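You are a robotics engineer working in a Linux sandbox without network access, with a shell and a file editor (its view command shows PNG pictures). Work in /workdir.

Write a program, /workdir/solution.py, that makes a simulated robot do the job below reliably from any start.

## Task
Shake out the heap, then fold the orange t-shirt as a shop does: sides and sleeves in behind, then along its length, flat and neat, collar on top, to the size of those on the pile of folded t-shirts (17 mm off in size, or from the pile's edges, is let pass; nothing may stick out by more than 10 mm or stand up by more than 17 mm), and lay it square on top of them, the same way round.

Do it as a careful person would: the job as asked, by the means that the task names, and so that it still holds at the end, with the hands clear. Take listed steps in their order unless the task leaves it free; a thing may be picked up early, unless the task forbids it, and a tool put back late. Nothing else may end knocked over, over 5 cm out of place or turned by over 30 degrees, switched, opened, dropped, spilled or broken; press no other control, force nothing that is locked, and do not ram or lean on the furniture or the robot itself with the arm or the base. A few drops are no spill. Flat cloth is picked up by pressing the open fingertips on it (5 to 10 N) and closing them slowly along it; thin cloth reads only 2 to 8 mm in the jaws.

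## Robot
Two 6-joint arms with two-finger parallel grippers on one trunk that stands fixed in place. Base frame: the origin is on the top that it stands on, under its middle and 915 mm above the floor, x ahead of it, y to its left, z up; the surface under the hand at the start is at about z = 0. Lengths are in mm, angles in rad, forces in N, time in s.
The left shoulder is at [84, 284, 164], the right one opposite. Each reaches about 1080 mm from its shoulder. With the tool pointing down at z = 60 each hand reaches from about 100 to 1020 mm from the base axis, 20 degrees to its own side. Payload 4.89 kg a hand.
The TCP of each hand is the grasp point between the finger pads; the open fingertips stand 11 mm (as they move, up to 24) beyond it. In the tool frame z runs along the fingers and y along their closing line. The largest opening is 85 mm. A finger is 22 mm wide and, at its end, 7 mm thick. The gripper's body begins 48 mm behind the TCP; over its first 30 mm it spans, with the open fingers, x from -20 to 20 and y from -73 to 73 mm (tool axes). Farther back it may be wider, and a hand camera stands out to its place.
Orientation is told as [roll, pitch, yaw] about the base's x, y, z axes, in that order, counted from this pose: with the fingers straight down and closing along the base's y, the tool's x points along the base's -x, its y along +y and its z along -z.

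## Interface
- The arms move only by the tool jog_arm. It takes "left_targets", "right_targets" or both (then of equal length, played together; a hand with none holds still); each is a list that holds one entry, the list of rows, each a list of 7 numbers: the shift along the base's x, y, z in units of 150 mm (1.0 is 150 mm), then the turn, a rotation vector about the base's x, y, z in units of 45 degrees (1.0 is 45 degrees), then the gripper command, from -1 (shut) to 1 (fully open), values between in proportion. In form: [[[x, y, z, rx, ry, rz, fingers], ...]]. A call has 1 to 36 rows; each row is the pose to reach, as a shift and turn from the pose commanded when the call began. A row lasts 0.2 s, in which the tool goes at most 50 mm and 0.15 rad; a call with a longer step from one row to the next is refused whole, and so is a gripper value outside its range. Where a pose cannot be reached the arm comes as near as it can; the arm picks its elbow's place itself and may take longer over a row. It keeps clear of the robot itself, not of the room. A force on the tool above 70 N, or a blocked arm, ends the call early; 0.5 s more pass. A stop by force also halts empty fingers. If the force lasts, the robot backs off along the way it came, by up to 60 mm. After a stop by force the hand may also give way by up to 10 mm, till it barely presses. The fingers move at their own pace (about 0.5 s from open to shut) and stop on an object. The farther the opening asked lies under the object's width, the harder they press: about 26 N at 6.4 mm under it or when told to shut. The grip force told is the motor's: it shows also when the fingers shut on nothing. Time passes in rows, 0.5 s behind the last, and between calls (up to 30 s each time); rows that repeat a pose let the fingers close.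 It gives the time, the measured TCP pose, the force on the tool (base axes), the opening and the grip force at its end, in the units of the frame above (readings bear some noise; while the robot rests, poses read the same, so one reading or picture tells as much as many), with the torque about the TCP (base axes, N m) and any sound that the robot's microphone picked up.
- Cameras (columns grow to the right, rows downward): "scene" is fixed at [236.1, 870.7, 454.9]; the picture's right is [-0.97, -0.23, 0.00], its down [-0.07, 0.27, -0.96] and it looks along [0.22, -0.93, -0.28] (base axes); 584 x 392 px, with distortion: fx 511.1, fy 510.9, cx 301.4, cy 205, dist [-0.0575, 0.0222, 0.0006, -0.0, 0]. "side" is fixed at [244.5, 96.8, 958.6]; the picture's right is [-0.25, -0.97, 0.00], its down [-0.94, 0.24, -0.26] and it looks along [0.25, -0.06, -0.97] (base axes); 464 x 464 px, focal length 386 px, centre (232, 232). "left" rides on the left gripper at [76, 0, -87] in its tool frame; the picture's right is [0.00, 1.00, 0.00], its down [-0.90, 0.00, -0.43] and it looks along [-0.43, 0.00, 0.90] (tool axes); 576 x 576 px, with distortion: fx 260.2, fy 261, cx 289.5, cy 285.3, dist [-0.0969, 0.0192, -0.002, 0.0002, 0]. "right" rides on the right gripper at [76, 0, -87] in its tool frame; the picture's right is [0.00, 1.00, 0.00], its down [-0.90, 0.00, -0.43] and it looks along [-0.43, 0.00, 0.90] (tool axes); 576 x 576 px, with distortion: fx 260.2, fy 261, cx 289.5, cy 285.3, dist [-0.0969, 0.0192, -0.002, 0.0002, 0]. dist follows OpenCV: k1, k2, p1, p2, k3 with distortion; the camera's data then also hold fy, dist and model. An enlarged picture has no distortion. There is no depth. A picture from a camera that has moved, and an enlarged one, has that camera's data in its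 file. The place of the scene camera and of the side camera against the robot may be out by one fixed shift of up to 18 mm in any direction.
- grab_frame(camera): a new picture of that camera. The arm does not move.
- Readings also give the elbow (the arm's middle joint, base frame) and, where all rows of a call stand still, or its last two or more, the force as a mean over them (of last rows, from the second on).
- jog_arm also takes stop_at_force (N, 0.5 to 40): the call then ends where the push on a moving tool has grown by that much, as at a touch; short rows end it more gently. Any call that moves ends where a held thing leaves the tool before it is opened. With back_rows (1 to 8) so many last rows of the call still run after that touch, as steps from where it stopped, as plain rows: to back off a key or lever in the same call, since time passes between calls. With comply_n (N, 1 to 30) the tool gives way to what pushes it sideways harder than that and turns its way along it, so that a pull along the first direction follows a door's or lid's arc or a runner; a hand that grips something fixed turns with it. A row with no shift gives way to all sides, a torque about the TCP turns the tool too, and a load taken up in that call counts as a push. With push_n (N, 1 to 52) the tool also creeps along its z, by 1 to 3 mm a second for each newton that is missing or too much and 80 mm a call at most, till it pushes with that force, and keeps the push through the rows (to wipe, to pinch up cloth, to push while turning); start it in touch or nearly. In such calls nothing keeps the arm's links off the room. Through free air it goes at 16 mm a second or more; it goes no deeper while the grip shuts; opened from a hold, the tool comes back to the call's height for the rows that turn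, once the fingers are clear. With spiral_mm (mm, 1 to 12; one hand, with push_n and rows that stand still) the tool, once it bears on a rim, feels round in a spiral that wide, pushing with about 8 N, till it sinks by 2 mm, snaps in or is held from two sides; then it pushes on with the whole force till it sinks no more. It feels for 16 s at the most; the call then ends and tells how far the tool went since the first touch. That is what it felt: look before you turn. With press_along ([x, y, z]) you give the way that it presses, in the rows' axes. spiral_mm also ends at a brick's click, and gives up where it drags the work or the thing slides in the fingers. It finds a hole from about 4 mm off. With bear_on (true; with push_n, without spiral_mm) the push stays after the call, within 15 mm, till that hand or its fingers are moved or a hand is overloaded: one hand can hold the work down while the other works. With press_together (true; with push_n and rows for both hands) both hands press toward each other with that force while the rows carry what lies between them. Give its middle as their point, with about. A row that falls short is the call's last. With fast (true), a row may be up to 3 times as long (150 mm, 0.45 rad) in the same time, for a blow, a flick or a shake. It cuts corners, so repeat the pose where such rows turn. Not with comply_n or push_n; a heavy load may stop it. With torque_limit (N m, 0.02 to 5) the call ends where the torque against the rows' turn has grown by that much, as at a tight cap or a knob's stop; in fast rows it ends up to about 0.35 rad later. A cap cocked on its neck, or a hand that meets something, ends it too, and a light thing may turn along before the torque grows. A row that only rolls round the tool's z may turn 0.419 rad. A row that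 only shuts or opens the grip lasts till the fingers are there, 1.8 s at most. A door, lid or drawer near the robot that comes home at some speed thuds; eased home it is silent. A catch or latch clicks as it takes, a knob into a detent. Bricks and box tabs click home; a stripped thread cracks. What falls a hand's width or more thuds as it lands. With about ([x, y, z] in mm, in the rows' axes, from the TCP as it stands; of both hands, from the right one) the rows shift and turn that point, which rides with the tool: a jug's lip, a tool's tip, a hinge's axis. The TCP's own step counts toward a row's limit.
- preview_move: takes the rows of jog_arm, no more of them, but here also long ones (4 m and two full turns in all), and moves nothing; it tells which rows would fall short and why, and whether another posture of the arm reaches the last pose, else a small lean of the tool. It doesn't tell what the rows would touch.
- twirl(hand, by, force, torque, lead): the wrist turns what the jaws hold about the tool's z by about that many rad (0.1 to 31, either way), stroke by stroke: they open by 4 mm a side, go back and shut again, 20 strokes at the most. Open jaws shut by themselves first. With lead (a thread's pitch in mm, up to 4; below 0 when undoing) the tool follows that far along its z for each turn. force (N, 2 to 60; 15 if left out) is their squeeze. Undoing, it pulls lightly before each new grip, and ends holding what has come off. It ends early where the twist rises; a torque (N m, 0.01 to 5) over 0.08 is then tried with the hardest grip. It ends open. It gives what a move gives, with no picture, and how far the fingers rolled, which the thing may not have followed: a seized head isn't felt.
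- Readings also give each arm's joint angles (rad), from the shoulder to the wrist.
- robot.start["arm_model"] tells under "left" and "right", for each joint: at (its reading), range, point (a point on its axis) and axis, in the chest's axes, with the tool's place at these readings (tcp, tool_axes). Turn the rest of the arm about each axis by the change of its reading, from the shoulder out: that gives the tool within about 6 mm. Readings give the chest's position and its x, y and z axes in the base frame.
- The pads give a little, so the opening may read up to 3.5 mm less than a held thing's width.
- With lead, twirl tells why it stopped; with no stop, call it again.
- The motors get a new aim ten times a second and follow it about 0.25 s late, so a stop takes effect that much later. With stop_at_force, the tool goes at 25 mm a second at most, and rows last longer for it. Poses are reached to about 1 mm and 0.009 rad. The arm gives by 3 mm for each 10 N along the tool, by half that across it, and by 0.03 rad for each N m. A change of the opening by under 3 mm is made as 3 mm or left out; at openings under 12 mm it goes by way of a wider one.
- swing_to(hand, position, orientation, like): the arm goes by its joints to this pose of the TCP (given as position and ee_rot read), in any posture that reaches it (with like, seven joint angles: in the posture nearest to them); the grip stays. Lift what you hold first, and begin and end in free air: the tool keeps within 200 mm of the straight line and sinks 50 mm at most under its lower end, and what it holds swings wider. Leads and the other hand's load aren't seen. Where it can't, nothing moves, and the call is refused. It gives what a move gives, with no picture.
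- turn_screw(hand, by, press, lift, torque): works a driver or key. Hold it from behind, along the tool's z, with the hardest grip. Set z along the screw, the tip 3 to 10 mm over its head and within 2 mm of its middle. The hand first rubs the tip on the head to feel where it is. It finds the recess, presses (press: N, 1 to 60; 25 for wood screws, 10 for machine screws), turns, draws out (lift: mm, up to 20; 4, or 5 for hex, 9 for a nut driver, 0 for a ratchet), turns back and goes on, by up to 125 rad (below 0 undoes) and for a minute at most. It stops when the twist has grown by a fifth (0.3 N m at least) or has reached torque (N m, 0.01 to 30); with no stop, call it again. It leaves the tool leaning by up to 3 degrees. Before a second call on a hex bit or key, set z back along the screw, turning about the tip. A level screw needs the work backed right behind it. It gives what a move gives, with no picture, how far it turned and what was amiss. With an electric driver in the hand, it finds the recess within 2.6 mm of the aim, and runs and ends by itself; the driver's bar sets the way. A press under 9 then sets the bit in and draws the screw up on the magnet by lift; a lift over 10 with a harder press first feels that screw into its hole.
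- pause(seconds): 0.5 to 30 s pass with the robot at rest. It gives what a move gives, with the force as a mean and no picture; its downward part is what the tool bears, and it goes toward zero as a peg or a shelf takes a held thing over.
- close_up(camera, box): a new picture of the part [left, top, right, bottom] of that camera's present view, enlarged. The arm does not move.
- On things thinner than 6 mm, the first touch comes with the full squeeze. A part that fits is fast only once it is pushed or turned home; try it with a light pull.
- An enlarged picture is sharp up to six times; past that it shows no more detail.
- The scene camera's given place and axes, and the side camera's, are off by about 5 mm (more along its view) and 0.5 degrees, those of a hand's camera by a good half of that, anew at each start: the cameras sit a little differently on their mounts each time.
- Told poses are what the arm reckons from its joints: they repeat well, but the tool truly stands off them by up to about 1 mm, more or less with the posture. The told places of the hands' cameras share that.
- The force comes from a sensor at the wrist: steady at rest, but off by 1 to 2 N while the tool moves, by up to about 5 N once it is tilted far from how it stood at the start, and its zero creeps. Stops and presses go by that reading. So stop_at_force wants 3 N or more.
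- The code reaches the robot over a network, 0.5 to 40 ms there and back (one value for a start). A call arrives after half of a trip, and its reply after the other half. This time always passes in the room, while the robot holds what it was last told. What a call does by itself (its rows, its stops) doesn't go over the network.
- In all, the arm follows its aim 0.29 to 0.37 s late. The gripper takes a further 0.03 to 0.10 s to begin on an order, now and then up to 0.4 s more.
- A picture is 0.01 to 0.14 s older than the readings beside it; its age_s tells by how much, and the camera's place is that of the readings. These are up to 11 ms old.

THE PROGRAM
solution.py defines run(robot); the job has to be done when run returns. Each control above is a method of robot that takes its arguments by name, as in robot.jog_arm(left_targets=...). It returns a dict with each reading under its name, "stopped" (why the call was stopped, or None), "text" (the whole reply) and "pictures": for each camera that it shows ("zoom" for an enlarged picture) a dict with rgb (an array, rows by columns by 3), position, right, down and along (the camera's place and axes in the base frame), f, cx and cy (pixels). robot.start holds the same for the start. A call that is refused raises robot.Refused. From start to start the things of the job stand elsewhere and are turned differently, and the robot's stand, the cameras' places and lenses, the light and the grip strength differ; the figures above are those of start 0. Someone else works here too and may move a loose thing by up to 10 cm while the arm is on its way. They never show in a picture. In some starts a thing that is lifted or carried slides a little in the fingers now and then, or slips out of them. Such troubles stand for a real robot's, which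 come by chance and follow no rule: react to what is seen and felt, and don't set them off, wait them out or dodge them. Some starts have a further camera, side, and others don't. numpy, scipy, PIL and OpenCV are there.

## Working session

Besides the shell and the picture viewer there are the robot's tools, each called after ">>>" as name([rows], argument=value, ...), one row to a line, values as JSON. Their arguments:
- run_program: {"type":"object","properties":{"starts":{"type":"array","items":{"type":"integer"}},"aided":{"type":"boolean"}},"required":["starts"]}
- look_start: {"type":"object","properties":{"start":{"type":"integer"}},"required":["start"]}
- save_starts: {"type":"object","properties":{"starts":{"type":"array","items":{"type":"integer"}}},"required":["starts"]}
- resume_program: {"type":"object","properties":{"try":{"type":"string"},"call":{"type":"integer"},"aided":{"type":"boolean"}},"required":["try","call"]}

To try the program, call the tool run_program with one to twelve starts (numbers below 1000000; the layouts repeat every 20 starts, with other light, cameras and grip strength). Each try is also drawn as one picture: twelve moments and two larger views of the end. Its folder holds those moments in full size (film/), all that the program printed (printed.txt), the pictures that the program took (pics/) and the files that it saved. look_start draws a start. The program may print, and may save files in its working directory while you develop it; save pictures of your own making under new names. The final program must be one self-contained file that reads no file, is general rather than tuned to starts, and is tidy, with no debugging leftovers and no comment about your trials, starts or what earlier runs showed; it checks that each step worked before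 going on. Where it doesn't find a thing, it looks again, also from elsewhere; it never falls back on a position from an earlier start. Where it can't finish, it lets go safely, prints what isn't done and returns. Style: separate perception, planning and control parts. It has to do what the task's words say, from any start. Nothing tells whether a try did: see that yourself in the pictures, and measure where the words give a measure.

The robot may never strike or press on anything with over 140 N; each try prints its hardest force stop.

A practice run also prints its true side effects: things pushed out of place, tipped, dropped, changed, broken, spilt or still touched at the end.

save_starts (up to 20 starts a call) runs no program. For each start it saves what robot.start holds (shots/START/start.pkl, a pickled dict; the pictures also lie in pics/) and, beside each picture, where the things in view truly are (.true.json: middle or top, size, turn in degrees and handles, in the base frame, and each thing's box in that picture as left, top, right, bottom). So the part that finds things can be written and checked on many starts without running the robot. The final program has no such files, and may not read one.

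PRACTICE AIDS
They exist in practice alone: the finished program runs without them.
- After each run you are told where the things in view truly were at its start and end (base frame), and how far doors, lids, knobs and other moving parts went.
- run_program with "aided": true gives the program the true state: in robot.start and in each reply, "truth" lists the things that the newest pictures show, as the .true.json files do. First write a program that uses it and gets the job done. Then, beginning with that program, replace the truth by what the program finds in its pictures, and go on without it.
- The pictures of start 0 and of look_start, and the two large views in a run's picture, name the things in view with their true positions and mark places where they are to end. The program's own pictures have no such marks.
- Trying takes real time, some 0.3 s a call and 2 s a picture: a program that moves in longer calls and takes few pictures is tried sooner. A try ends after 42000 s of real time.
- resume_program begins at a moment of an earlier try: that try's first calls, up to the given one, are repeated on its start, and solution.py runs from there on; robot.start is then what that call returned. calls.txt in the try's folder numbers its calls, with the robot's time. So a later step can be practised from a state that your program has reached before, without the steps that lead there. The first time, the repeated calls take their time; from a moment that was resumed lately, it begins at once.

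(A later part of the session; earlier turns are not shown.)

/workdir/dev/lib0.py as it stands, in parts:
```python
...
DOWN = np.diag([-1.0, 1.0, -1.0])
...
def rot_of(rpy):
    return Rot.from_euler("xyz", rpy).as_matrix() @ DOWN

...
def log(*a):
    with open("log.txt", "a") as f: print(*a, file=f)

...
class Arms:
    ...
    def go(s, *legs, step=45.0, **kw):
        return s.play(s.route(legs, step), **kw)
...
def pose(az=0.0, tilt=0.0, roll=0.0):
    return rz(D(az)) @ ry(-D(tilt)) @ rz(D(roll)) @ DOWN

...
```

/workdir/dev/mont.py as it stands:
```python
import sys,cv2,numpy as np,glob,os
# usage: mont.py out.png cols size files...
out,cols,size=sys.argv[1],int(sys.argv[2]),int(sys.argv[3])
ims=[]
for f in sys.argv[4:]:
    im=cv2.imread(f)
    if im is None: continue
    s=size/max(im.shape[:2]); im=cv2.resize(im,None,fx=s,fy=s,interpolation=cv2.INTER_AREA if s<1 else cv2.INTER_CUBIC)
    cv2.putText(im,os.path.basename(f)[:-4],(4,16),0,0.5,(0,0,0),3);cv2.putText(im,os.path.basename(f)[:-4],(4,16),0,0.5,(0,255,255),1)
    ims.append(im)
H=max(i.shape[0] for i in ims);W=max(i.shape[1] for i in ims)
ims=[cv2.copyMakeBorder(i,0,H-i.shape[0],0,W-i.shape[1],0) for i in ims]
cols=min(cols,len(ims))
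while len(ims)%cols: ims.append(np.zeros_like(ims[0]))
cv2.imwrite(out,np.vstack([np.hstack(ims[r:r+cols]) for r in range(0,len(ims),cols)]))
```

View /tmp/m.png

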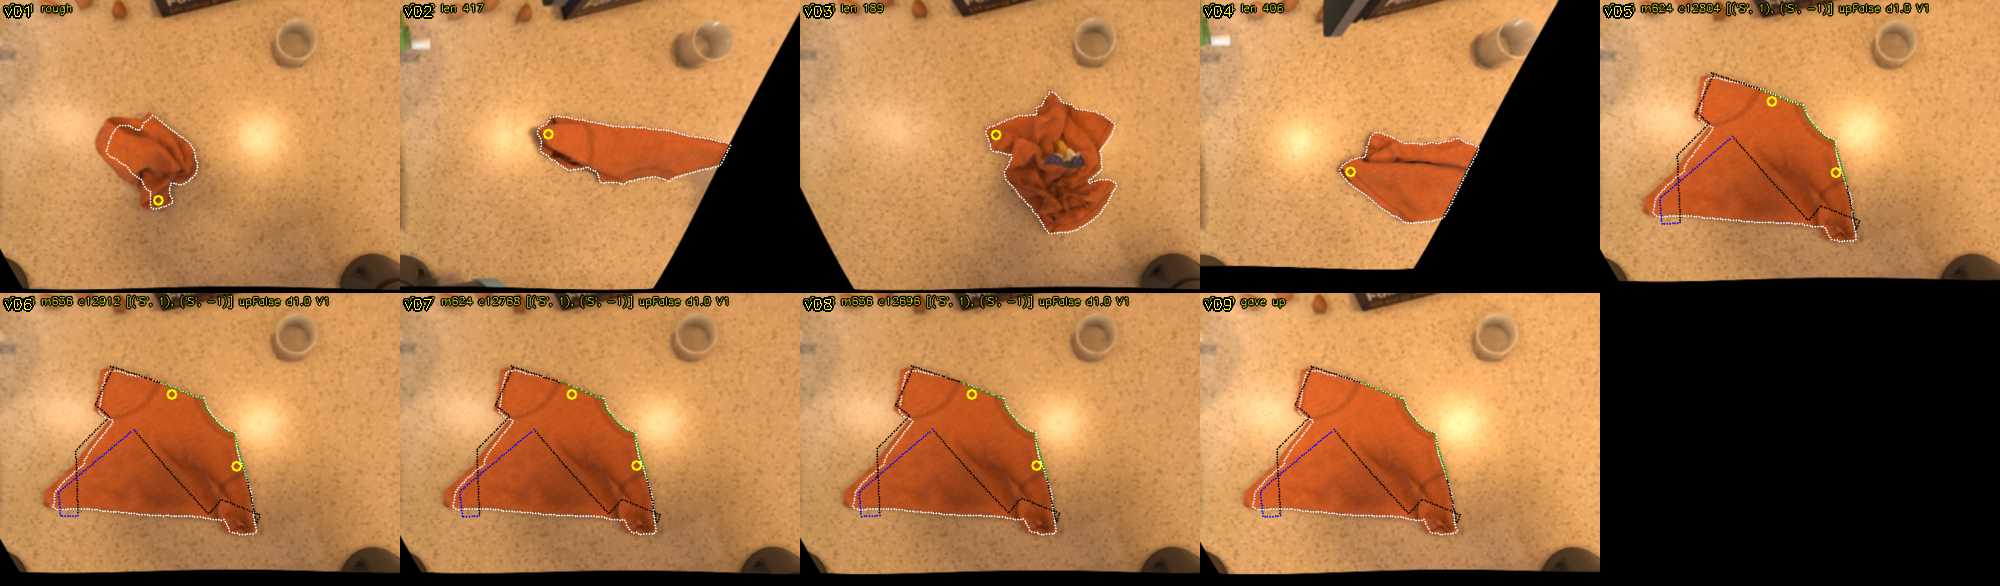

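```bash
cd /workdir && sed -n 1,40p runs/006_start0/calls.txt | cut -c1-260; for s in 0 2 5 10 11 6 4 9 13; do echo "== $s"; grep -h "stopped\|reach" runs/006_start$s/log.txt | cut -c1-330; done
```

```text
1 2.2 s jog_arm
2 2.3 s grab_frame
3 4.7 s jog_arm
4 4.7 s grab_frame
5 4.7 s grab_frame
6 7.2 s jog_arm
7 15.7 s jog_arm
8 21.3 s jog_arm
9 21.3 s grab_frame
10 23.1 s jog_arm
11 24.8 s jog_arm
12 28.1 s jog_arm
13 30.5 s jog_arm
14 30.5 s grab_frame
15 32.3 s jog_arm
16 33.9 s jog_arm
17 37.8 s jog_arm
18 43.4 s jog_arm
19 43.4 s grab_frame
20 45.1 s jog_arm
21 48.7 s jog_arm
22 52.0 s jog_arm
23 52.0 s grab_frame
24 52.0 s grab_frame
25 54.7 s jog_arm
26 56.0 s jog_arm
27 57.8 s jog_arm
28 57.8 s grab_frame
29 57.8 s grab_frame
30 61.1 s jog_arm
31 64.3 s jog_arm
32 64.3 s grab_frame
33 64.3 s grab_frame
34 67.6 s jog_arm
35 67.6 s grab_frame
36 67.6 s grab_frame
37 70.9 s jog_arm
38 70.9 s grab_frame
39 71.0 s grab_frame
40 72.4 s jog_arm
== 0
[laid] t=30.5 real=673 stopped in row 9 (left hand): the held thing left the tool; the commanded pose is now the measured one left hand out of reach, approached as far as the arm can: row 8 (row 8: the arm would meet the other arm; short by 29.0 mm and 0.0 rad)
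[both laid] t=54.7 real=1266  left hand out of reach, approached as far as the arm can: row 10 (row 10: the arm would meet the robot's body; short by 4.0 mm and 0.0 rad)
== 2
[both laid] t=26.9 real=606  left hand out of reach, approached as far as the arm can: row 10 (row 10: the arm would meet the robot's body; short by 16.0 mm and 0.0 rad)
[laid] t=96.2 real=1640 stopped in row 7 (right hand): the force on the tool passed its limit at 77 N (the readings are from after the stop) (hand on the other arm); the commanded pose is now the measured one left hand out of reach, approached as far as the arm can: row 7 (row 7: the arm would meet the other arm; short by 36.0 m
[laid] t=117.5 real=1812 stopped in row 7 (right hand): the force on the tool passed its limit at 98 N (the readings are from after the stop) (hand on the other arm); the commanded pose is now the measured one
== 5
[both laid] t=26.2 real=658  left hand out of reach, approached as far as the arm can: row 10 (row 10: the arm would meet the robot's body; short by 26.0 mm and 0.0 rad)
[laid] t=37.8 real=745  left hand out of reach, approached as far as the arm can: row 8 (row 8: the arm would meet the other arm; short by 6.0 mm and 0.0 rad)
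[pinched] t=40.2 real=755  right hand out of reach, approached as far as the arm can: row 1 (row 1: the arm would meet the other arm; short by 43.0 mm and 0.0 rad)
[both up] t=41.7 real=763  left hand out of reach, approached as far as the arm can: row 3 (row 3: joint 3 at its end (1 is at the shoulder); short by 41.0 mm and 0.0 rad)
[both laid] t=42.8 real=771 stopped in row 2 (left hand): the force on the tool passed its limit at 83 N (the readings are from after the stop) (hand on the other arm); the commanded pose is now the measured one left hand out of reach, approached as far as the arm can: row 1 (row 1: joint 3 at its end (1 is at the shoulder); sho
[pinched] t=50.7 real=798  left hand out of reach, approached as far as the arm can: row 1 (row 1: the arm would meet the robot's body; short by 19.0 mm and 0.0 rad)
[laid] t=52.9 real=805  left hand out of reach, approached as far as the arm can: row 8 (row 8: the arm would meet the other arm; short by 8.0 mm and 0.017 rad)
[pinched] t=55.4 real=813  right hand out of reach, approached as far as the arm can: row 1 (row 1: the arm would meet the other arm; short by 46.0 mm and 0.0 rad)
[both up] t=57.0 real=819  left hand out of reach, approached as far as the arm can: row 2 (row 2: the arm would meet the other arm; short by 50.0 mm and 0.0 rad)
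[both laid] t=57.9 real=827  left hand out of reach, approached as far as the arm can: row 1 (row 1: the arm would meet the other arm; short by 13.0 mm and 0.0 rad)
[laid] t=69.4 real=860 stopped in row 6 (right hand): the force on the tool passed its limit at 88 N (the readings are from after the stop) (hand on the other arm); the commanded pose is now the measured one left hand out of reach, approached as far as the arm can: row 5 (row 5: joint 3 at its end (1 is at the shoulder); short b
[pinched] t=71.8 real=871  right hand out of reach, approached as far as the arm can: row 1 (row 1: the arm would meet the other arm; short by 46.0 mm and 0.0 rad)
[both up] t=72.8 real=876  left hand out of reach, approached as far as the arm can: row 1 (row 1: joint 3 at its end (1 is at the shoulder); short by 50.0 mm and 0.0 rad) right hand out of reach, approached as far as the arm can: row 1 (row 1: the arm would meet the other arm; short by 24.0 mm and 0.0 rad)
[both laid] t=73.7 real=881  left hand out of reach, approached as far as the arm can: row 1 (row 1: joint 3 at its end (1 is at the shoulder); short by 43.0 mm and 0.0 rad) right hand out of reach, approached as far as the arm can: row 1 (row 1: the arm would meet the other arm; short by 43.0 mm and 0.0 rad)
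== 10
[both laid] t=24.9 real=582  left hand out of reach, approached as far as the arm can: row 10 (row 10: the arm would meet the robot's body; short by 16.0 mm and 0.0 rad)
[laid] t=36.4 real=718  left hand out of reach, approached as far as the arm can: row 8 (row 8: the arm would meet the other arm; short by 3.0 mm and 0.0 rad)
[pinched] t=38.2 real=727  right hand out of reach, approached as far as the arm can: row 1 (row 1: the arm would meet the other arm; short by 45.0 mm and 0.0 rad)
[both up] t=40.1 real=736 stopped in row 4 (left hand): the force on the tool passed its limit at 86 N (the readings are from after the stop) (hand on the other arm); the commanded pose is now the measured one left hand out of reach, approached as far as the arm can: row 3 (row 3: joint 3 at its end (1 is at the shoulder); short
[both laid] t=44.5 real=768  left hand out of reach, approached as far as the arm can: row 17 (row 17: the arm would meet the robot's body; short by 29.0 mm and 0.0 rad)
[laid] t=54.7 real=869  left hand out of reach, approached as far as the arm can: row 8 (row 8: the arm would meet the other arm; short by 9.0 mm and 0.017 rad)
[pinched] t=56.5 real=877  right hand out of reach, approached as far as the arm can: row 1 (row 1: the arm would meet the other arm; short by 43.0 mm and 0.0 rad)
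[both up] t=58.4 real=885 stopped in row 4 (right hand): the force on the tool passed its limit at 94 N (the readings are from after the stop) (hand on the other arm); the commanded pose is now the measured one left hand out of reach, approached as far as the arm can: row 3 (row 3: joint 3 at its end (1 is at the shoulder); shor
[both laid] t=62.9 real=909  left hand out of reach, approached as far as the arm can: row 17 (row 17: the arm would meet the robot's body; short by 25.0 mm and 0.0 rad)
[laid] t=73.6 real=994  left hand out of reach, approached as far as the arm can: row 8 (row 8: the arm would meet the other arm; short by 17.0 mm and 0.017 rad)
[pinched] t=76.1 real=1005  right hand out of reach, approached as far as the arm can: row 1 (row 1: the arm would meet the other arm; short by 45.0 mm and 0.0 rad)
[both up] t=77.7 real=1013  left hand out of reach, approached as far as the arm can: row 3 (row 3: joint 3 at its end (1 is at the shoulder); short by 44.0 mm and 0.0 rad)
[both laid] t=78.7 real=1022  left hand out of reach, approached as far as the arm can: row 1 (row 1: joint 3 at its end (1 is at the shoulder); short by 22.0 mm and 0.0 rad) right hand out of reach, approached as far as the arm can: row 1 (row 1: joint 3 at its end (1 is at the shoulder); short by 33.0 mm and 0.0 rad)
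== 11
[both laid] t=24.2 real=703  left hand out of reach, approached as far as the arm can: row 10 (row 10: the arm would meet the robot's body; short by 7.0 mm and 0.0 rad)
[laid] t=34.6 real=907  left hand out of reach, approached as far as the arm can: row 8 (row 8: the arm would meet the other arm; short by 3.0 mm and 0.0 rad)
[both up] t=40.5 real=1040  left hand out of reach, approached as far as the arm can: row 3 (row 3: joint 3 at its end (1 is at the shoulder); short by 13.0 mm and 0.0 rad)
[both laid] t=42.2 real=1098  left hand out of reach, approached as far as the arm can: row 1 (row 1: joint 3 at its end (1 is at the shoulder); short by 11.0 mm and 0.0 rad)
== 6
[both laid] t=25.7 real=599  left hand out of reach, approached as far as the arm can: row 10 (row 10: the arm would meet the robot's body; short by 19.0 mm and 0.0 rad)
[laid] t=35.5 real=692  left hand out of reach, approached as far as the arm can: row 9 (row 9: the arm would meet the other arm; short by 55.0 mm and 0.0 rad)
[pinched] t=37.9 real=703  right hand out of reach, approached as far as the arm can: row 1 (row 1: the arm would meet the other arm; short by 46.0 mm and 0.0 rad)
[both up] t=39.9 real=712 stopped in row 4 (right hand): the force on the tool passed its limit at 99 N (the readings are from after the stop) (hand on the other arm); the commanded pose is now the measured one left hand out of reach, approached as far as the arm can: row 3 (row 3: joint 3 at its end (1 is at the shoulder); shor
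[both laid] t=44.3 real=737  left hand out of reach, approached as far as the arm can: row 17 (row 17: the arm would meet the robot's body; short by 30.0 mm and 0.0 rad)
[laid] t=55.0 real=825  left hand out of reach, approached as far as the arm can: row 8 (row 8: the arm would meet the other arm; short by 12.0 mm and 0.017 rad)
[pinched] t=56.9 real=833  right hand out of reach, approached as far as the arm can: row 1 (row 1: the arm would meet the other arm; short by 46.0 mm and 0.0 rad)
[both up] t=57.9 real=838  left hand out of reach, approached as far as the arm can: row 2 (row 2: the arm would meet the other arm; short by 26.0 mm and 0.0 rad) right hand out of reach, approached as far as the arm can: row 2 (row 2: the arm would meet the other arm; short by 21.0 mm and 0.0 rad)
[both laid] t=58.8 real=846  left hand out of reach, approached as far as the arm can: row 1 (row 1: the arm would meet the other arm; short by 35.0 mm and 0.0 rad)
[laid] t=69.6 real=882  left hand out of reach, approached as far as the arm can: row 5 (row 5: joint 3 at its end (1 is at the shoulder); short by 15.0 mm and 0.017 rad)
[pinched] t=71.6 real=890  right hand out of reach, approached as far as the arm can: row 1 (row 1: the arm would meet the other arm; short by 46.0 mm and 0.0 rad)
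[both up] t=73.1 real=895  left hand out of reach, approached as far as the arm can: row 1 (row 1: joint 3 at its end (1 is at the shoulder); short by 58.0 mm and 0.0 rad) right hand out of reach, approached as far as the arm can: row 1 (row 1: the arm would meet the other arm; short by 5.0 mm and 0.0 rad)
[both laid] t=74.0 real=902  left hand out of reach, approached as far as the arm can: row 1 (row 1: joint 3 at its end (1 is at the shoulder); short by 53.0 mm and 0.0 rad) right hand out of reach, approached as far as the arm can: row 1 (row 1: the arm would meet the other arm; short by 54.0 mm and 0.0 rad)
== 4
[laid] t=33.3 real=838  left hand out of reach, approached as far as the arm can: row 8 (row 8: the arm would meet the other arm; short by 27.0 mm and 0.0 rad)
[pinched] t=35.7 real=906  right hand out of reach, approached as far as the arm can: row 1 (row 1: the arm would meet the other arm; short by 46.0 mm and 0.0 rad)
[both up] t=37.1 real=954  left hand out of reach, approached as far as the arm can: row 3 (row 3: the arm would meet the other arm; short by 46.0 mm and 0.0 rad) right hand out of reach, approached as far as the arm can: row 3 (row 3: the arm would meet the other arm; short by 59.0 mm and 0.122 rad)
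[both laid] t=38.3 real=991  left hand out of reach, approached as far as the arm can: row 1 (row 1: the arm would meet the other arm; short by 23.0 mm and 0.0 rad)
[pinched] t=43.1 real=1070  right hand out of reach, approached as far as the arm can: row 1 (row 1: the arm would meet the other arm; short by 40.0 mm and 0.0 rad)
[laid] t=44.6 real=1074  right hand out of reach, approached as far as the arm can: row 2 (row 2: joint 3 at its end (1 is at the shoulder); short by 74.0 mm and 0.0 rad)
== 9
[both laid] t=29.4 real=788  left hand out of reach, approached as far as the arm can: row 10 (row 10: the arm would meet the robot's body; short by 10.0 mm and 0.0 rad)
[both laid] t=69.2 real=1542  left hand out of reach, approached as far as the arm can: row 11 (row 11: the arm would meet the robot's body; short by 9.0 mm and 0.0 rad)
== 13
[laid] t=28.1 real=851  left hand out of reach, approached as far as the arm can: row 2 (row 2: the arm would meet the other arm; short by 19.0 mm and 0.0 rad)
[both up] t=47.8 real=1335  right hand out of reach, approached as far as the arm can: row 6 (row 6: joint 3 at its end (1 is at the shoulder); short by 14.0 mm and 0.087 rad)
[both laid] t=48.6 real=1352  left hand out of reach, approached as far as the arm can: row 1 (row 1: the arm would meet the other arm; short by 44.0 mm and 0.0 rad) right hand out of reach, approached as far as the arm can: row 1 (row 1: joint 3 at its end (1 is at the shoulder); short by 43.0 mm and 0.0 rad)
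```

```bash
cd /workdir && python3 dev/mont.py /tmp/m.png 6 330 runs/006_start15/v*.png runs/006_start16/v*.png runs/006_start9/v*.png; grep -v "^    ok" runs/006_start15/log.txt | cut -c1-150 | sed -n 18,62p
```

```text
[pinched] t=44.6 real=1064 
    L [571 161  42] F[-0.4, 0.3, -0.7] w0.0 g33.2 R [543 -54  36] F[0.0, 0.1, 0.5] w0.0 g32.3
[both up] t=48.1 real=1079 
    L [401 190 518] F[-0.4, 0.7, -0.2] w0.0 g33.2 R [394 -30 512] F[0.1, -0.1, -0.1] w0.0 g32.5
    truth [[568, 211, 2], [531, -103, 10], [249, -137, 13], [235, 305, 1]] neck [303.0, 86.0, 3.0] open 0.75 top 37.0
[both laid] t=51.7 real=1095 
    L [602 190  51] F[-0.8, 0.5, 0.5] w0.0 g33.3 R [596 -30  44] F[0.4, 0.5, 0.3] w0.0 g32.4
[spread] t=53.2 real=1101 
    L [603 212  42] F[-0.9, -0.2, -0.1] w45.6 g0.1 R [597 -52  36] F[0.3, 0.4, 0.4] w45.2 g0.0
    truth [[568, 211, 2], [531, -103, 10], [249, -137, 13], [235, 305, 1]] neck [303.0, 86.0, 3.0] open 0.75 top 37.0
    fit 912 9420.0 2 dev [-118. -112.    4.    6.] print 0
[pinched] t=61.4 real=1137 
    L [571 161  42] F[0.0, 0.6, 0.2] w0.0 g34.6 R [544 -54  37] F[0.0, -0.3, 0.4] w0.0 g32.8
[both up] t=64.8 real=1151 
    L [400 190 518] F[-0.4, 0.2, -0.5] w0.0 g34.8 R [394 -30 512] F[0.2, 0.1, 0.0] w0.0 g34.0
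    truth [[568, 211, 2], [532, -103, 11], [249, -137, 13], [235, 305, 1]] neck [303.0, 86.0, 3.0] open 0.75 top 37.0
[both laid] t=68.2 real=1162 
    L [603 190  51] F[-0.1, 0.1, 0.1] w0.0 g34.9 R [596 -30  46] F[0.3, 0.2, 0.5] w0.0 g33.5
[spread] t=69.8 real=1169 
    L [604 213  41] F[-0.1, 0.0, 0.4] w45.2 g0.1 R [596 -52  36] F[0.2, 0.5, -0.1] w45.2 g0.1
    truth [[568, 211, 2], [532, -103, 11], [249, -137, 13], [235, 305, 1]] neck [303.0, 86.0, 3.0] open 0.75 top 37.0
    fit 906 9564.0 2 dev [-118. -112.    4.    6.] print 0
[pinched] t=77.9 real=1208 
    L [571 161  42] F[-0.2, 0.4, 0.4] w0.0 g32.8 R [544 -54  36] F[0.2, -0.4, 0.0] w0.0 g33.6
[both up] t=81.2 real=1225 
    L [400 190 518] F[-0.5, 0.4, -0.9] w0.0 g32.6 R [394 -30 512] F[0.0, 0.1, 0.0] w0.0 g33.3
    truth [[568, 211, 2], [532, -103, 11], [249, -137, 13], [235, 305, 1]] neck [303.0, 86.0, 3.0] open 0.75 top 37.0
[both laid] t=84.6 real=1238 
    L [602 190  51] F[-0.7, 0.2, 0.2] w0.0 g33.1 R [596 -30  45] F[0.3, -0.1, 0.1] w0.0 g33.3
[spread] t=86.2 real=1246 
    L [603 213  41] F[-0.4, -0.2, -0.5] w45.2 g0.1 R [597 -52  36] F[0.3, 0.2, 0.1] w45.2 g0.0
    truth [[568, 211, 2], [532, -103, 11], [249, -137, 13], [235, 305, 1]] neck [303.0, 86.0, 3.0] open 0.75 top 37.0
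    fit 924 9348.0 2 dev [-120. -112.    4.    6.] print 0
[pinched] t=94.3 real=1280 
    L [570 161  42] F[-0.5, 0.4, -0.6] w0.0 g35.0 R [544 -54  36] F[-0.1, 0.1, 0.4] w0.0 g34.8
[both up] t=97.7 real=1295 
    L [400 190 518] F[-0.4, 0.7, -0.6] w0.0 g34.9 R [394 -30 512] F[0.3, 0.1, -0.3] w0.0 g34.4
    truth [[568, 211, 2], [532, -103, 11], [249, -137, 13], [235, 305, 1]] neck [303.0, 86.0, 3.0] open 0.75 top 37.0
[both laid] t=101.1 real=1310 
    L [603 190  51] F[-0.4, 0.2, -0.4] w0.0 g34.8 R [596 -30  45] F[0.3, 0.0, 0.3] w0.0 g34.8
[spread] t=102.6 real=1317 
    L [603 213  42] F[-0.6, -0.1, -0.2] w45.2 g0.1 R [597 -52  35] F[0.3, -0.1, 0.2] w45.6 g0.0
    truth [[568, 211, 2], [532, -103, 11], [249, -137, 13], [235, 305, 1]] neck [303.0, 86.0, 3.0] open 0.75 top 37.0
    fit 906 9348.0 2 dev [-120. -112.    4.    6.] print 0
```

View /tmp/m.png

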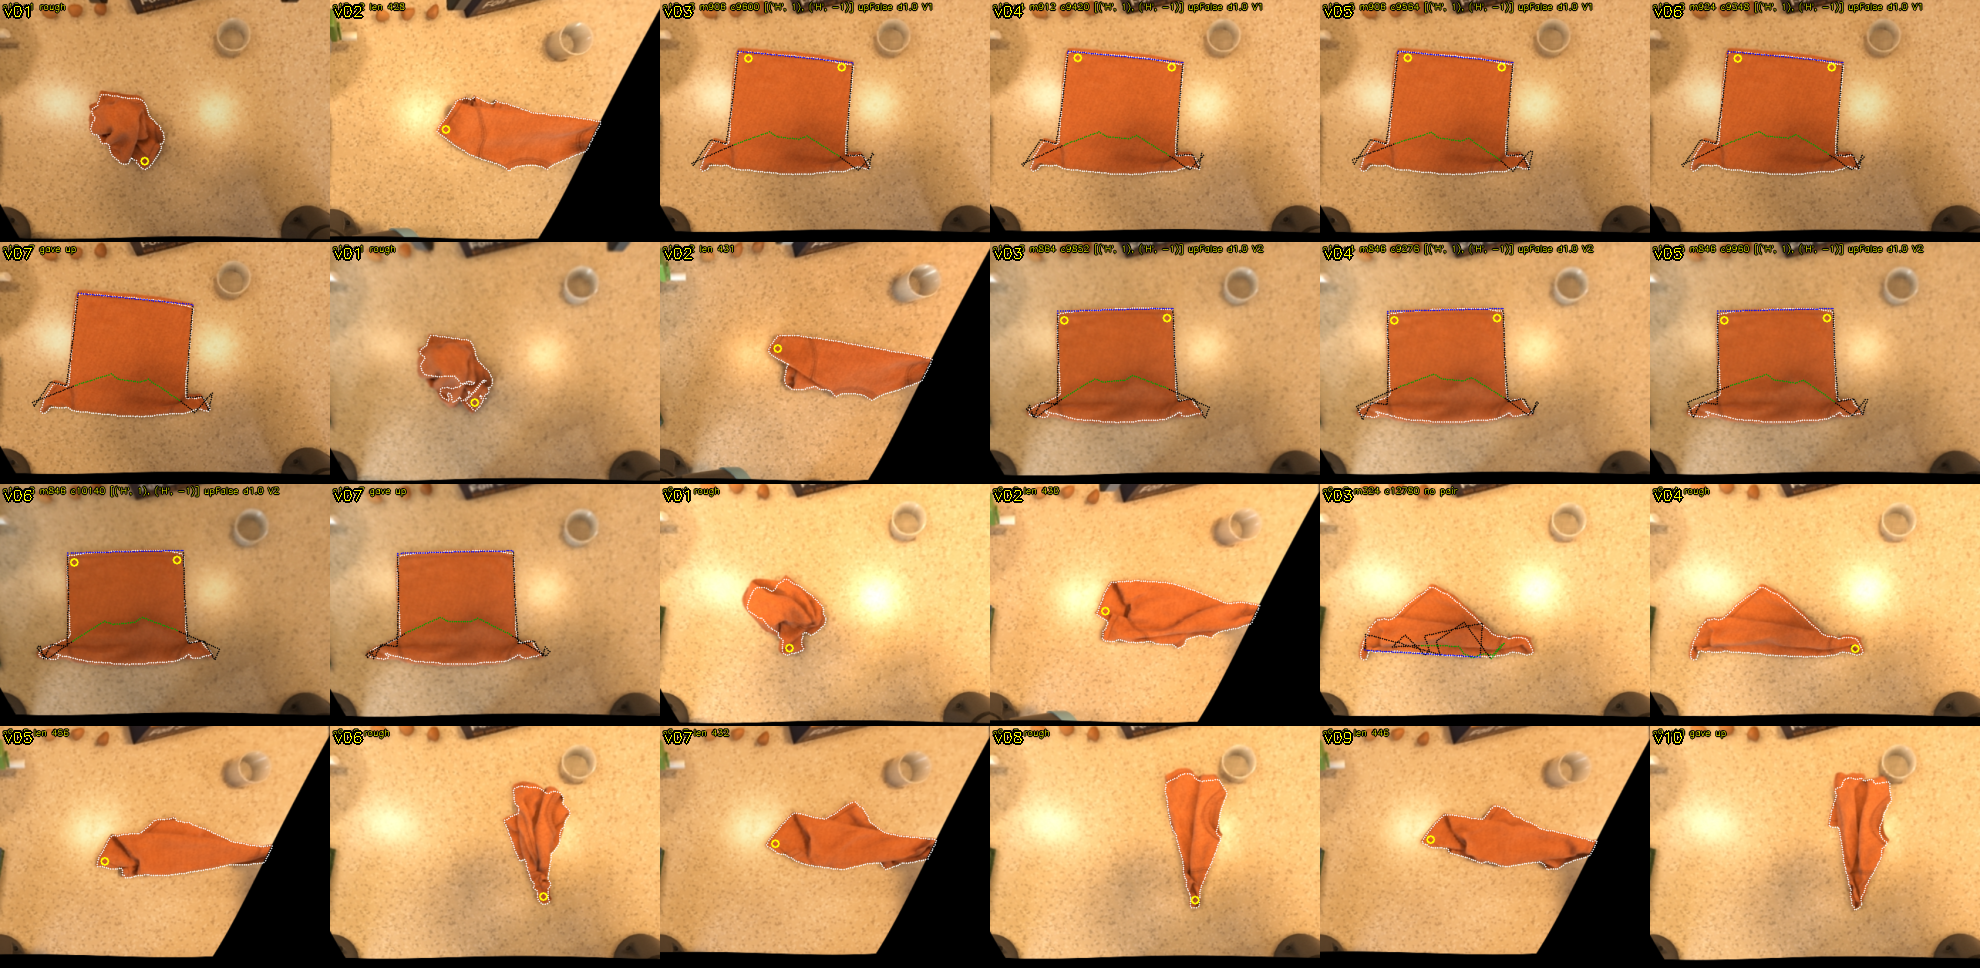

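```bash
cd /workdir; ls runs/006_start15/film; python3 - <<'E'
import pickle,numpy as np
s=pickle.load(open('/workdir/shots/0/start.pkl','rb'))
import json
print(json.dumps(s['arm_model']['left']))
print(json.dumps(s['arm_model']['right']))
E
```

```text
00_0s.png
01_14s.png
02_20s.png
03_35s.png
04_42s.png
05_53s.png
06_59s.png
07_72s.png
08_78s.png
09_92s.png
10_98s.png
11_105s.png
{"at": [-0.17872, 0.07679, 0.0, 1.67098, 1.74777, 1.56975, -0.17872], "range": [[-2.96706, 2.96706], [-1.65806, 1.95477], [0.0, 0.0], [0.03491, 2.86234], [-1.15192, 4.76475], [-2.96706, 2.96706], [-3.05433, 3.05433]], "point": [[60.0, 420.0, 0.0], [84.5, 284.2, 0.0], [84.5, 284.2, 0.0], [93.3, 418.9, 423.8], [473.1, 487.5, 354.8], [495.6, 362.5, 354.8], [594.1, 380.2, 254.8]], "axis": [[0.0, 0.0, -1.0], [-0.1778, 0.9841, 0.0], [0.0, 0.0, 0.0], [-0.1778, 0.9841, 0.0], [0.1778, -0.9841, 0.0], [0.9841, 0.1778, 0.0], [-0.0002, 0.001, 1.0]], "slides": [false, false, false, false, false, false, false], "tcp": [594.1, 380.1, 112.8], "tool_axes": [[-1.0, 0.0, -0.0002], [0.0, 1.0, -0.001], [0.0002, -0.001, -1.0]]}
{"at": [0.41085, 0.26878, 0.0, 1.43065, 1.7003, 1.5701, 0.41172], "range": [[-2.96706, 2.96706], [-1.65806, 1.95477], [0.0, 0.0], [0.03491, 2.86234], [-1.15192, 4.76475], [-2.96706, 2.96706], [-3.05433, 3.05433]], "point": [[60.0, -420.0, 0.0], [4.9, -293.5, 0.0], [4.9, -293.5, 0.0], [160.7, -368.5, 409.8], [517.1, -213.2, 359.5], [466.4, -96.8, 359.5], [558.1, -56.8, 259.6]], "axis": [[0.0, 0.0, 1.0], [-0.3994, 0.9168, 0.0], [0.0, 0.0, 0.0], [-0.3994, 0.9168, 0.0], [0.3994, -0.9168, 0.0], [-0.9168, -0.3994, -0.001], [0.0006, 0.001, -1.0]], "slides": [false, false, false, false, false, false, false], "tcp": [558.2, -56.6, 117.5], "tool_axes": [[-1.0, 0.001, -0.0006], [0.001, 1.0, 0.001], [0.0006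, 0.001, -1.0]]}
```

View /workdir/runs/006_start15/film.png

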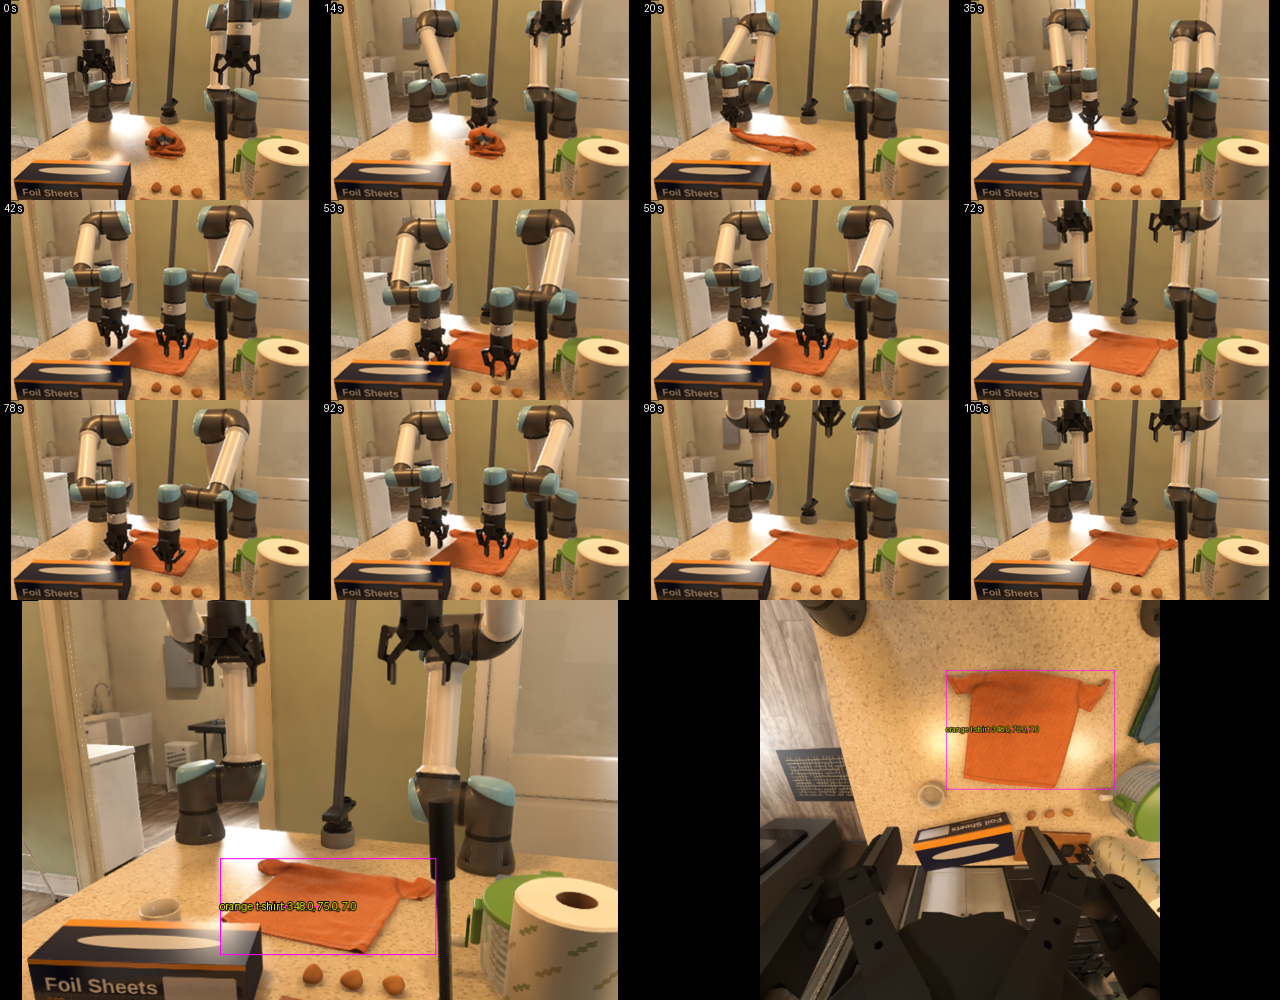

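```bash
cd /workdir && python3 dev/mont.py /tmp/m.png 4 470 runs/006_start{7,5,10,6,2,11}/v03.png runs/006_start{13,4}/v03.png; for s in 7 5 10 6 2 11; do grep -A2 "both laid" runs/006_start$s/log.txt | sed -n 3p; done
```

```text
    truth [[210, 315, 2], [352, 102, 2], [228, -153, 38], [502, 167, 6]] neck [376.0, -61.0, 2.0] open 0.56 top 48.0
    truth [[260, 344, 2], [390, 114, 13], [253, -146, 6], [442, 176, 7]] neck [333.0, -63.0, 2.0] open 0.46 top 39.0
    truth [[250, 322, 2], [356, 99, 2], [250, -146, 35], [490, 180, 8]] neck [396.0, -65.0, 2.0] open 0.55 top 44.0
    truth [[244, 341, 8], [360, 128, 6], [261, -141, 19], [471, 157, 3]] neck [346.0, -69.0, 4.0] open 0.51 top 45.0
    truth [[238, 339, 2], [341, 130, 1], [230, -144, 6], [534, 187, 2]] neck [424.0, -51.0, 2.0] open 0.64 top 34.0
    truth [[229, 311, 2], [408, 125, 2], [245, -158, 10], [243, 296, 30]] neck [205.0, 53.0, 2.0] open 0.43 top 44.0
```

View /tmp/m.png

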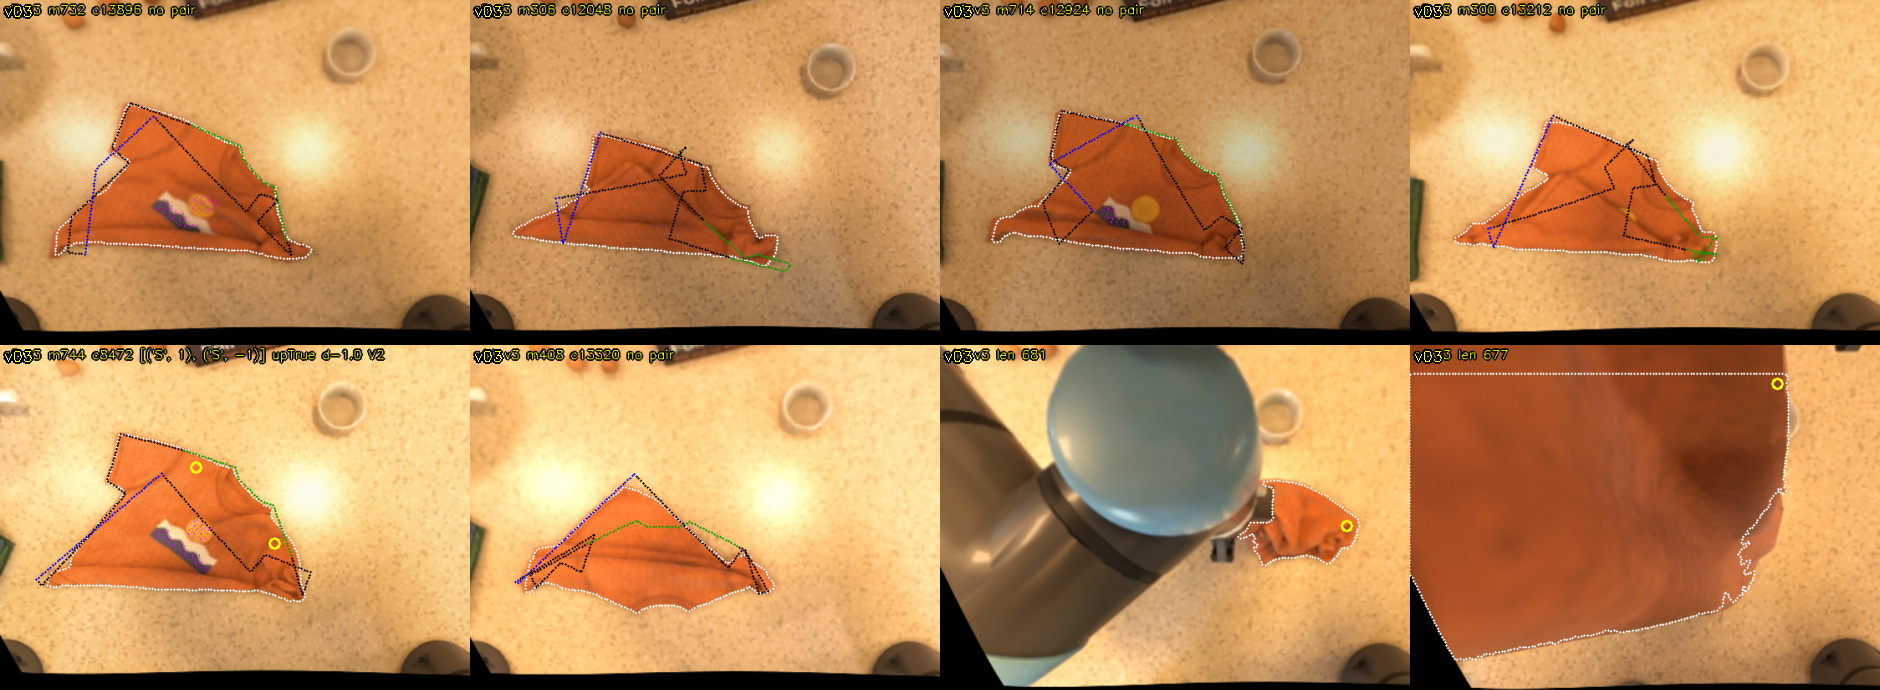

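```bash
cd /workdir && cat > dev/kin.py <<'E'
import numpy as np
SG = {"left": 1, "right": -1}
class Arm:
    """Closed-form model of one arm (elbow up), measured from the robot's own description."""
    def __init__(s, start, hand):
        m = start["arm_model"][hand]
        P = np.array(m["point"]) + start["chest position"]
        lateral = np.array(m["axis"][1])
        tcp, along = np.array(m["tcp"]) + start["chest position"], np.array(m["tool_axes"][2])
        flat = lambda v: np.linalg.norm(v - lateral * (v @ lateral))
        s.side, s.base = SG[hand], P[0]
        s.upper, s.fore = flat(P[3] - P[1]), flat(P[4] - P[3])
        s.shoulder_off, s.fore_off, s.wrist_off = (P[[1, 4, 5]] - P[0]) @ lateral
        s.link = (P[6] - P[5]) @ m["axis"][5] * s.side
        s.tool = (tcp - P[5]) @ along
    def solve(s, p, R):
        a = R[:, 2]
        w = p - s.tool * a
        d = w - s.base
        az = np.arctan2(d[1], d[0]) - np.arcsin(np.clip(s.wrist_off / np.hypot(d[0], d[1]), -1, 1))
        r, t = np.array([np.cos(az), np.sin(az), 0]), np.array([-np.sin(az), np.cos(az), 0])
        n = np.cross(a, t); n /= np.linalg.norm(n)
        w2 = w - s.link * n
        x, z = (w2 - s.base) @ r, w2[2] - s.base[2]
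        c = (x * x + z * z - s.upper ** 2 - s.fore ** 2) / (2 * s.upper * s.fore)
        q3 = np.arccos(np.clip(c, -1, 1))
        q2 = np.arctan2(x, z) - np.arctan2(s.fore * np.sin(q3), s.upper + s.fore * np.cos(q3))
        elbow = s.base + s.upper * (np.sin(q2) * r + [0, 0, np.cos(q2)])
        q6 = np.arctan2(-R[:, 0] @ np.cross(n, a), -R[:, 0] @ n)
        q5 = np.arccos(a @ t)
        return dict(az=az, q2=q2, q3=q3, c=c, q5=q5, q6=q6, w=w, w2=w2, w1=w2 + t * (s.fore_off - s.wrist_off), elbow=elbow, t=t, n=n)
E
python3 - <<'E'
import sys,pickle,numpy as np
sys.path.insert(0,'/workdir/dev')
from kin import *; import lib0
st=pickle.load(open('/workdir/shots/0/start.pkl','rb'))
for h in SG:
    a=Arm(st,h); print({k:np.round(v,1) for k,v in a.__dict__.items()})
    print({k:np.round(v,3) for k,v in a.solve(np.array(st[h+'_position']),lib0.rot_of(st[h+'_ee_rot'])).items()}); print(st[h+'_joint angles'],st[h+'_elbow'])
for k in range(20):
    st=pickle.load(open(f'/workdir/shots/{k}/start.pkl','rb')); print(k,st['arm_model']['left']['point'][0],st['arm_model']['right']['point'][0],st['chest position'],st['left_position'],st['right_position'],list(st['pictures']))
E
```

```text
{'side': np.int64(1), 'base': array([ 60.1, 419.9, 164. ]), 'upper': np.float64(425.1), 'fore': np.float64(392.1), 'shoulder_off': np.float64(-138.0), 'fore_off': np.float64(-7.0), 'wrist_off': np.float64(-134.0), 'link': np.float64(100.1), 'tool': np.float64(242.0)}
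{'az': np.float64(0.179), 'q2': np.float64(0.076), 'q3': np.float64(1.671), 'c': np.float64(-0.1), 'q5': np.float64(1.573), 'q6': np.float64(-0.179), 'w': array([594.2  , 380.584, 518.802]), 'w2': array([495.727, 362.717, 518.837]), 'w1': array([473.052, 487.689, 518.837]), 'elbow': array([ 92.048, 425.697, 587.811]), 't': array([-0.179,  0.984,  0.   ]), 'n': array([ 0.984,  0.179, -0.   ])}
[-0.178, 0.077, 0.0, 1.67, 1.747, 1.569, -0.178] [92.9, 418.8, 588.1]
{'side': np.int64(-1), 'base': array([  60.1, -420.1,  164. ]), 'upper': np.float64(425.1), 'fore': np.float64(392.0), 'shoulder_off': np.float64(138.0), 'fore_off': np.float64(7.0), 'wrist_off': np.float64(134.0), 'link': np.float64(99.9), 'tool': np.float64(242.1)}
{'az': np.float64(0.41), 'q2': np.float64(0.269), 'q3': np.float64(1.431), 'c': np.float64(0.14), 'q5': np.float64(1.569), 'q6': np.float64(-0.412), 'w': array([558.199, -57.184, 523.695]), 'w2': array([466.556, -97.069, 523.615]), 'w1': array([ 517.223, -213.486,  523.615]), 'elbow': array([ 163.547, -375.078,  573.817]), 't': array([-0.399,  0.917,  0.   ]), 'n': array([0.917, 0.399, 0.001])}
[0.41, 0.269, 0.0, 1.431, 1.7, 1.571, 0.412] [160.7, -368.9, 574.0]
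0 [60.0, 420.0, 0.0] [60.0, -420.0, 0.0] [0.1, -0.1, 164.0] [594.2, 380.1, 276.8] [558.2, -56.7, 281.6] ['scene', 'right', 'left', 'side']
1 [60.0, 420.0, 0.0] [60.0, -420.0, 0.0] [0.2, -0.0, 163.9] [564.4, 447.2, 288.5] [545.8, -130.6, 357.7] ['scene', 'right', 'left', 'side']
2 [60.0, 420.0, 0.0] [60.0, -420.0, 0.0] [-0.0, -0.0, 164.0] [558.7, 443.0, 289.7] [653.2, -281.6, 289.2] ['scene', 'right', 'left', 'side']
3 [60.0, 420.0, 0.0] [60.0, -420.0, 0.0] [0.0, 0.0, 164.0] [603.5, 490.8, 370.1] [597.9, -77.1, 291.1] ['scene', 'right', 'left', 'side']
4 [60.0, 420.0, 0.0] [60.0, -420.0, 0.0] [-0.1, -0.2, 164.0] [534.4, 399.1, 288.9] [558.0, -55.2, 290.2] ['scene', 'right', 'left', 'side']
5 [60.0, 420.0, 0.0] [60.0, -420.0, 0.0] [-0.1, -0.1, 164.0] [512.3, 339.0, 328.8] [557.6, -61.4, 318.0] ['scene', 'right', 'left', 'side']
6 [60.0, 420.0, 0.0] [60.0, -420.0, 0.0] [-0.0, -0.0, 164.2] [463.6, 315.7, 368.7] [653.9, -282.7, 272.2] ['scene', 'right', 'left', 'side']
7 [60.0, 420.0, 0.0] [60.0, -420.0, 0.0] [0.0, -0.1, 164.0] [525.8, 456.9, 346.6] [558.4, -54.7, 325.1] ['scene', 'right', 'left', 'side']
8 [60.0, 420.0, 0.0] [60.0, -420.0, 0.0] [-0.1, 0.0, 163.8] [599.3, 379.7, 318.7] [466.4, -89.6, 348.0] ['scene', 'right', 'left', 'side']
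9 [60.0, 420.0, 0.0] [60.0, -420.0, 0.0] [0.0, -0.1, 164.1] [619.4, 363.7, 274.1] [542.1, -146.6, 366.7] ['scene', 'right', 'left', 'side']
10 [60.0, 420.0, 0.0] [60.0, -420.0, 0.0] [0.0, -0.1, 164.1] [521.0, 412.8, 335.0] [546.7, -125.3, 357.1] ['scene', 'right', 'left', 'side']
11 [60.0, 420.0, 0.0] [60.0, -420.0, 0.0] [0.0, 0.0, 164.0] [524.2, 400.7, 315.7] [653.4, -281.8, 271.8] ['scene', 'right', 'left', 'side']
12 [60.0, 420.0, 0.0] [60.0, -420.0, 0.0] [0.1, 0.0, 164.0] [658.6, 411.2, 322.3] [551.3, -104.9, 316.2] ['scene', 'right', 'left', 'side']
13 [60.0, 420.0, 0.0] [60.0, -420.0, 0.0] [-0.1, 0.0, 164.1] [573.3, 441.5, 290.6] [556.1, -72.7, 313.8] ['scene', 'right', 'left', 'side']
14 [60.0, 420.0, 0.0] [60.0, -420.0, 0.0] [0.1, -0.0, 164.0] [648.1, 449.1, 313.6] [653.4, -282.1, 272.0] ['scene', 'right', 'left', 'side']
15 [60.0, 420.0, 0.0] [60.0, -420.0, 0.0] [0.1, 0.1, 164.0] [522.0, 375.0, 355.8] [546.6, -126.5, 339.6] ['scene', 'right', 'left', 'side']
16 [60.0, 420.0, 0.0] [60.0, -420.0, 0.0] [0.2, 0.2, 163.8] [539.8, 317.5, 264.5] [558.4, -54.7, 337.9] ['scene', 'right', 'left', 'side']
17 [60.0, 420.0, 0.0] [60.0, -420.0, 0.0] [0.1, 0.0, 164.0] [538.9, 351.5, 288.5] [550.0, -107.8, 307.5] ['scene', 'right', 'left', 'side']
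18 [60.0, 420.0, 0.0] [60.0, -420.0, 0.0] [-0.0, -0.2, 163.9] [556.5, 367.4, 344.8] [613.5, -164.5, 276.1] ['scene', 'right', 'left', 'side']
19 [60.0, 420.0, 0.0] [60.0, -420.0, 0.0] [0.0, -0.1, 164.1] [539.7, 335.7, 361.4] [545.8, -129.7, 311.7] ['scene', 'right', 'left', 'side']
```

```bash
cd /workdir && cat > dev/e5.py <<'E'
def run(robot):
    A = Arms(robot)
    rng = np.random.default_rng(0)
    out = []
    def prev(h, goals):
        rows = []
        for p, R in goals:
            rv = Rot.from_matrix(R @ A.R[h].T).as_rotvec()
            rows.append([*((np.array(p) - A.p[h]) / 150).tolist(), *(rv / (np.pi / 4)).tolist(), A.grip[h]])
        try: return robot.preview_move(**{h + "_targets": [rows]})["text"]
        except robot.Refused as e: return "REFUSED " + str(e)
    def sweep(h, tag, pre, a, b, R, n=20):
        path = [(np.array(a) + (np.array(b) - a) * k / n, R) for k in range(n + 1)]
        t = prev(h, pre + path)
        out.append(dict(h=h, tag=tag, npre=len(pre), path=path, text=t, other=(A.p["right" if h == "left" else "left"].copy(), A.R["right" if h == "left" else "left"].copy()), grip=dict(A.grip)))
    A.go({"left": ([420, 330, 330], DOWN), "right": ([420, -250, 330], DOWN)})
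    for yaw in (0, 90, -90):
        for x, z in ((150, 30), (250, 30), (200, 300), (200, 480)):
            sweep("left", "body", [([400, 150, 330], pose(yaw / 2))], [x, 100, z], [x - 40, 340, z], pose(yaw), 24)
        for y, z in ((100, 30), (0, 30), (100, 480)):
            sweep("left", "post", [([400, 200, 330], pose(yaw / 2))], [300, y + 80, z], [0, y, z], pose(yaw), 30)
        for y, z in ((430, 70), (520, 70), (600, 70), (430, 300), (520, 300), (600, 300)):
            sweep("left", "pile", [([400, 450, 330], pose(yaw / 2))], [400, y, z], [100, y, z], pose(yaw), 30)
    for g in (1.0, 0.0):
      for ryaw in (0, 90, -90):
        A.go({"right": ([400, 0, 200], pose(ryaw), g), "left": (None, None, g), "turn": 0.4}, step=100, fast=True)
        robot.pause(seconds=0.5)
        for yaw in (0, 90, -90):
            sweep("left", "hand y", [], [400, 300, 200], [400, 60, 200], pose(yaw), 24)
            sweep("left", "hand far", [([680, 250, 200], pose(yaw))], [680, 0, 200], [440, 0, 200], pose(yaw), 24)
            sweep("left", "hand near", [([250, 200, 200], pose(yaw))], [160, 100, 200], [380, 20, 200], pose(yaw), 24)
    pickle.dump(out, open("probe.pkl", "wb"))
    log(out[0]["text"]); log(out[-1]["text"])
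E
cat dev/lib0.py dev/e5.py > solution.py
```

```text
(no output)
```

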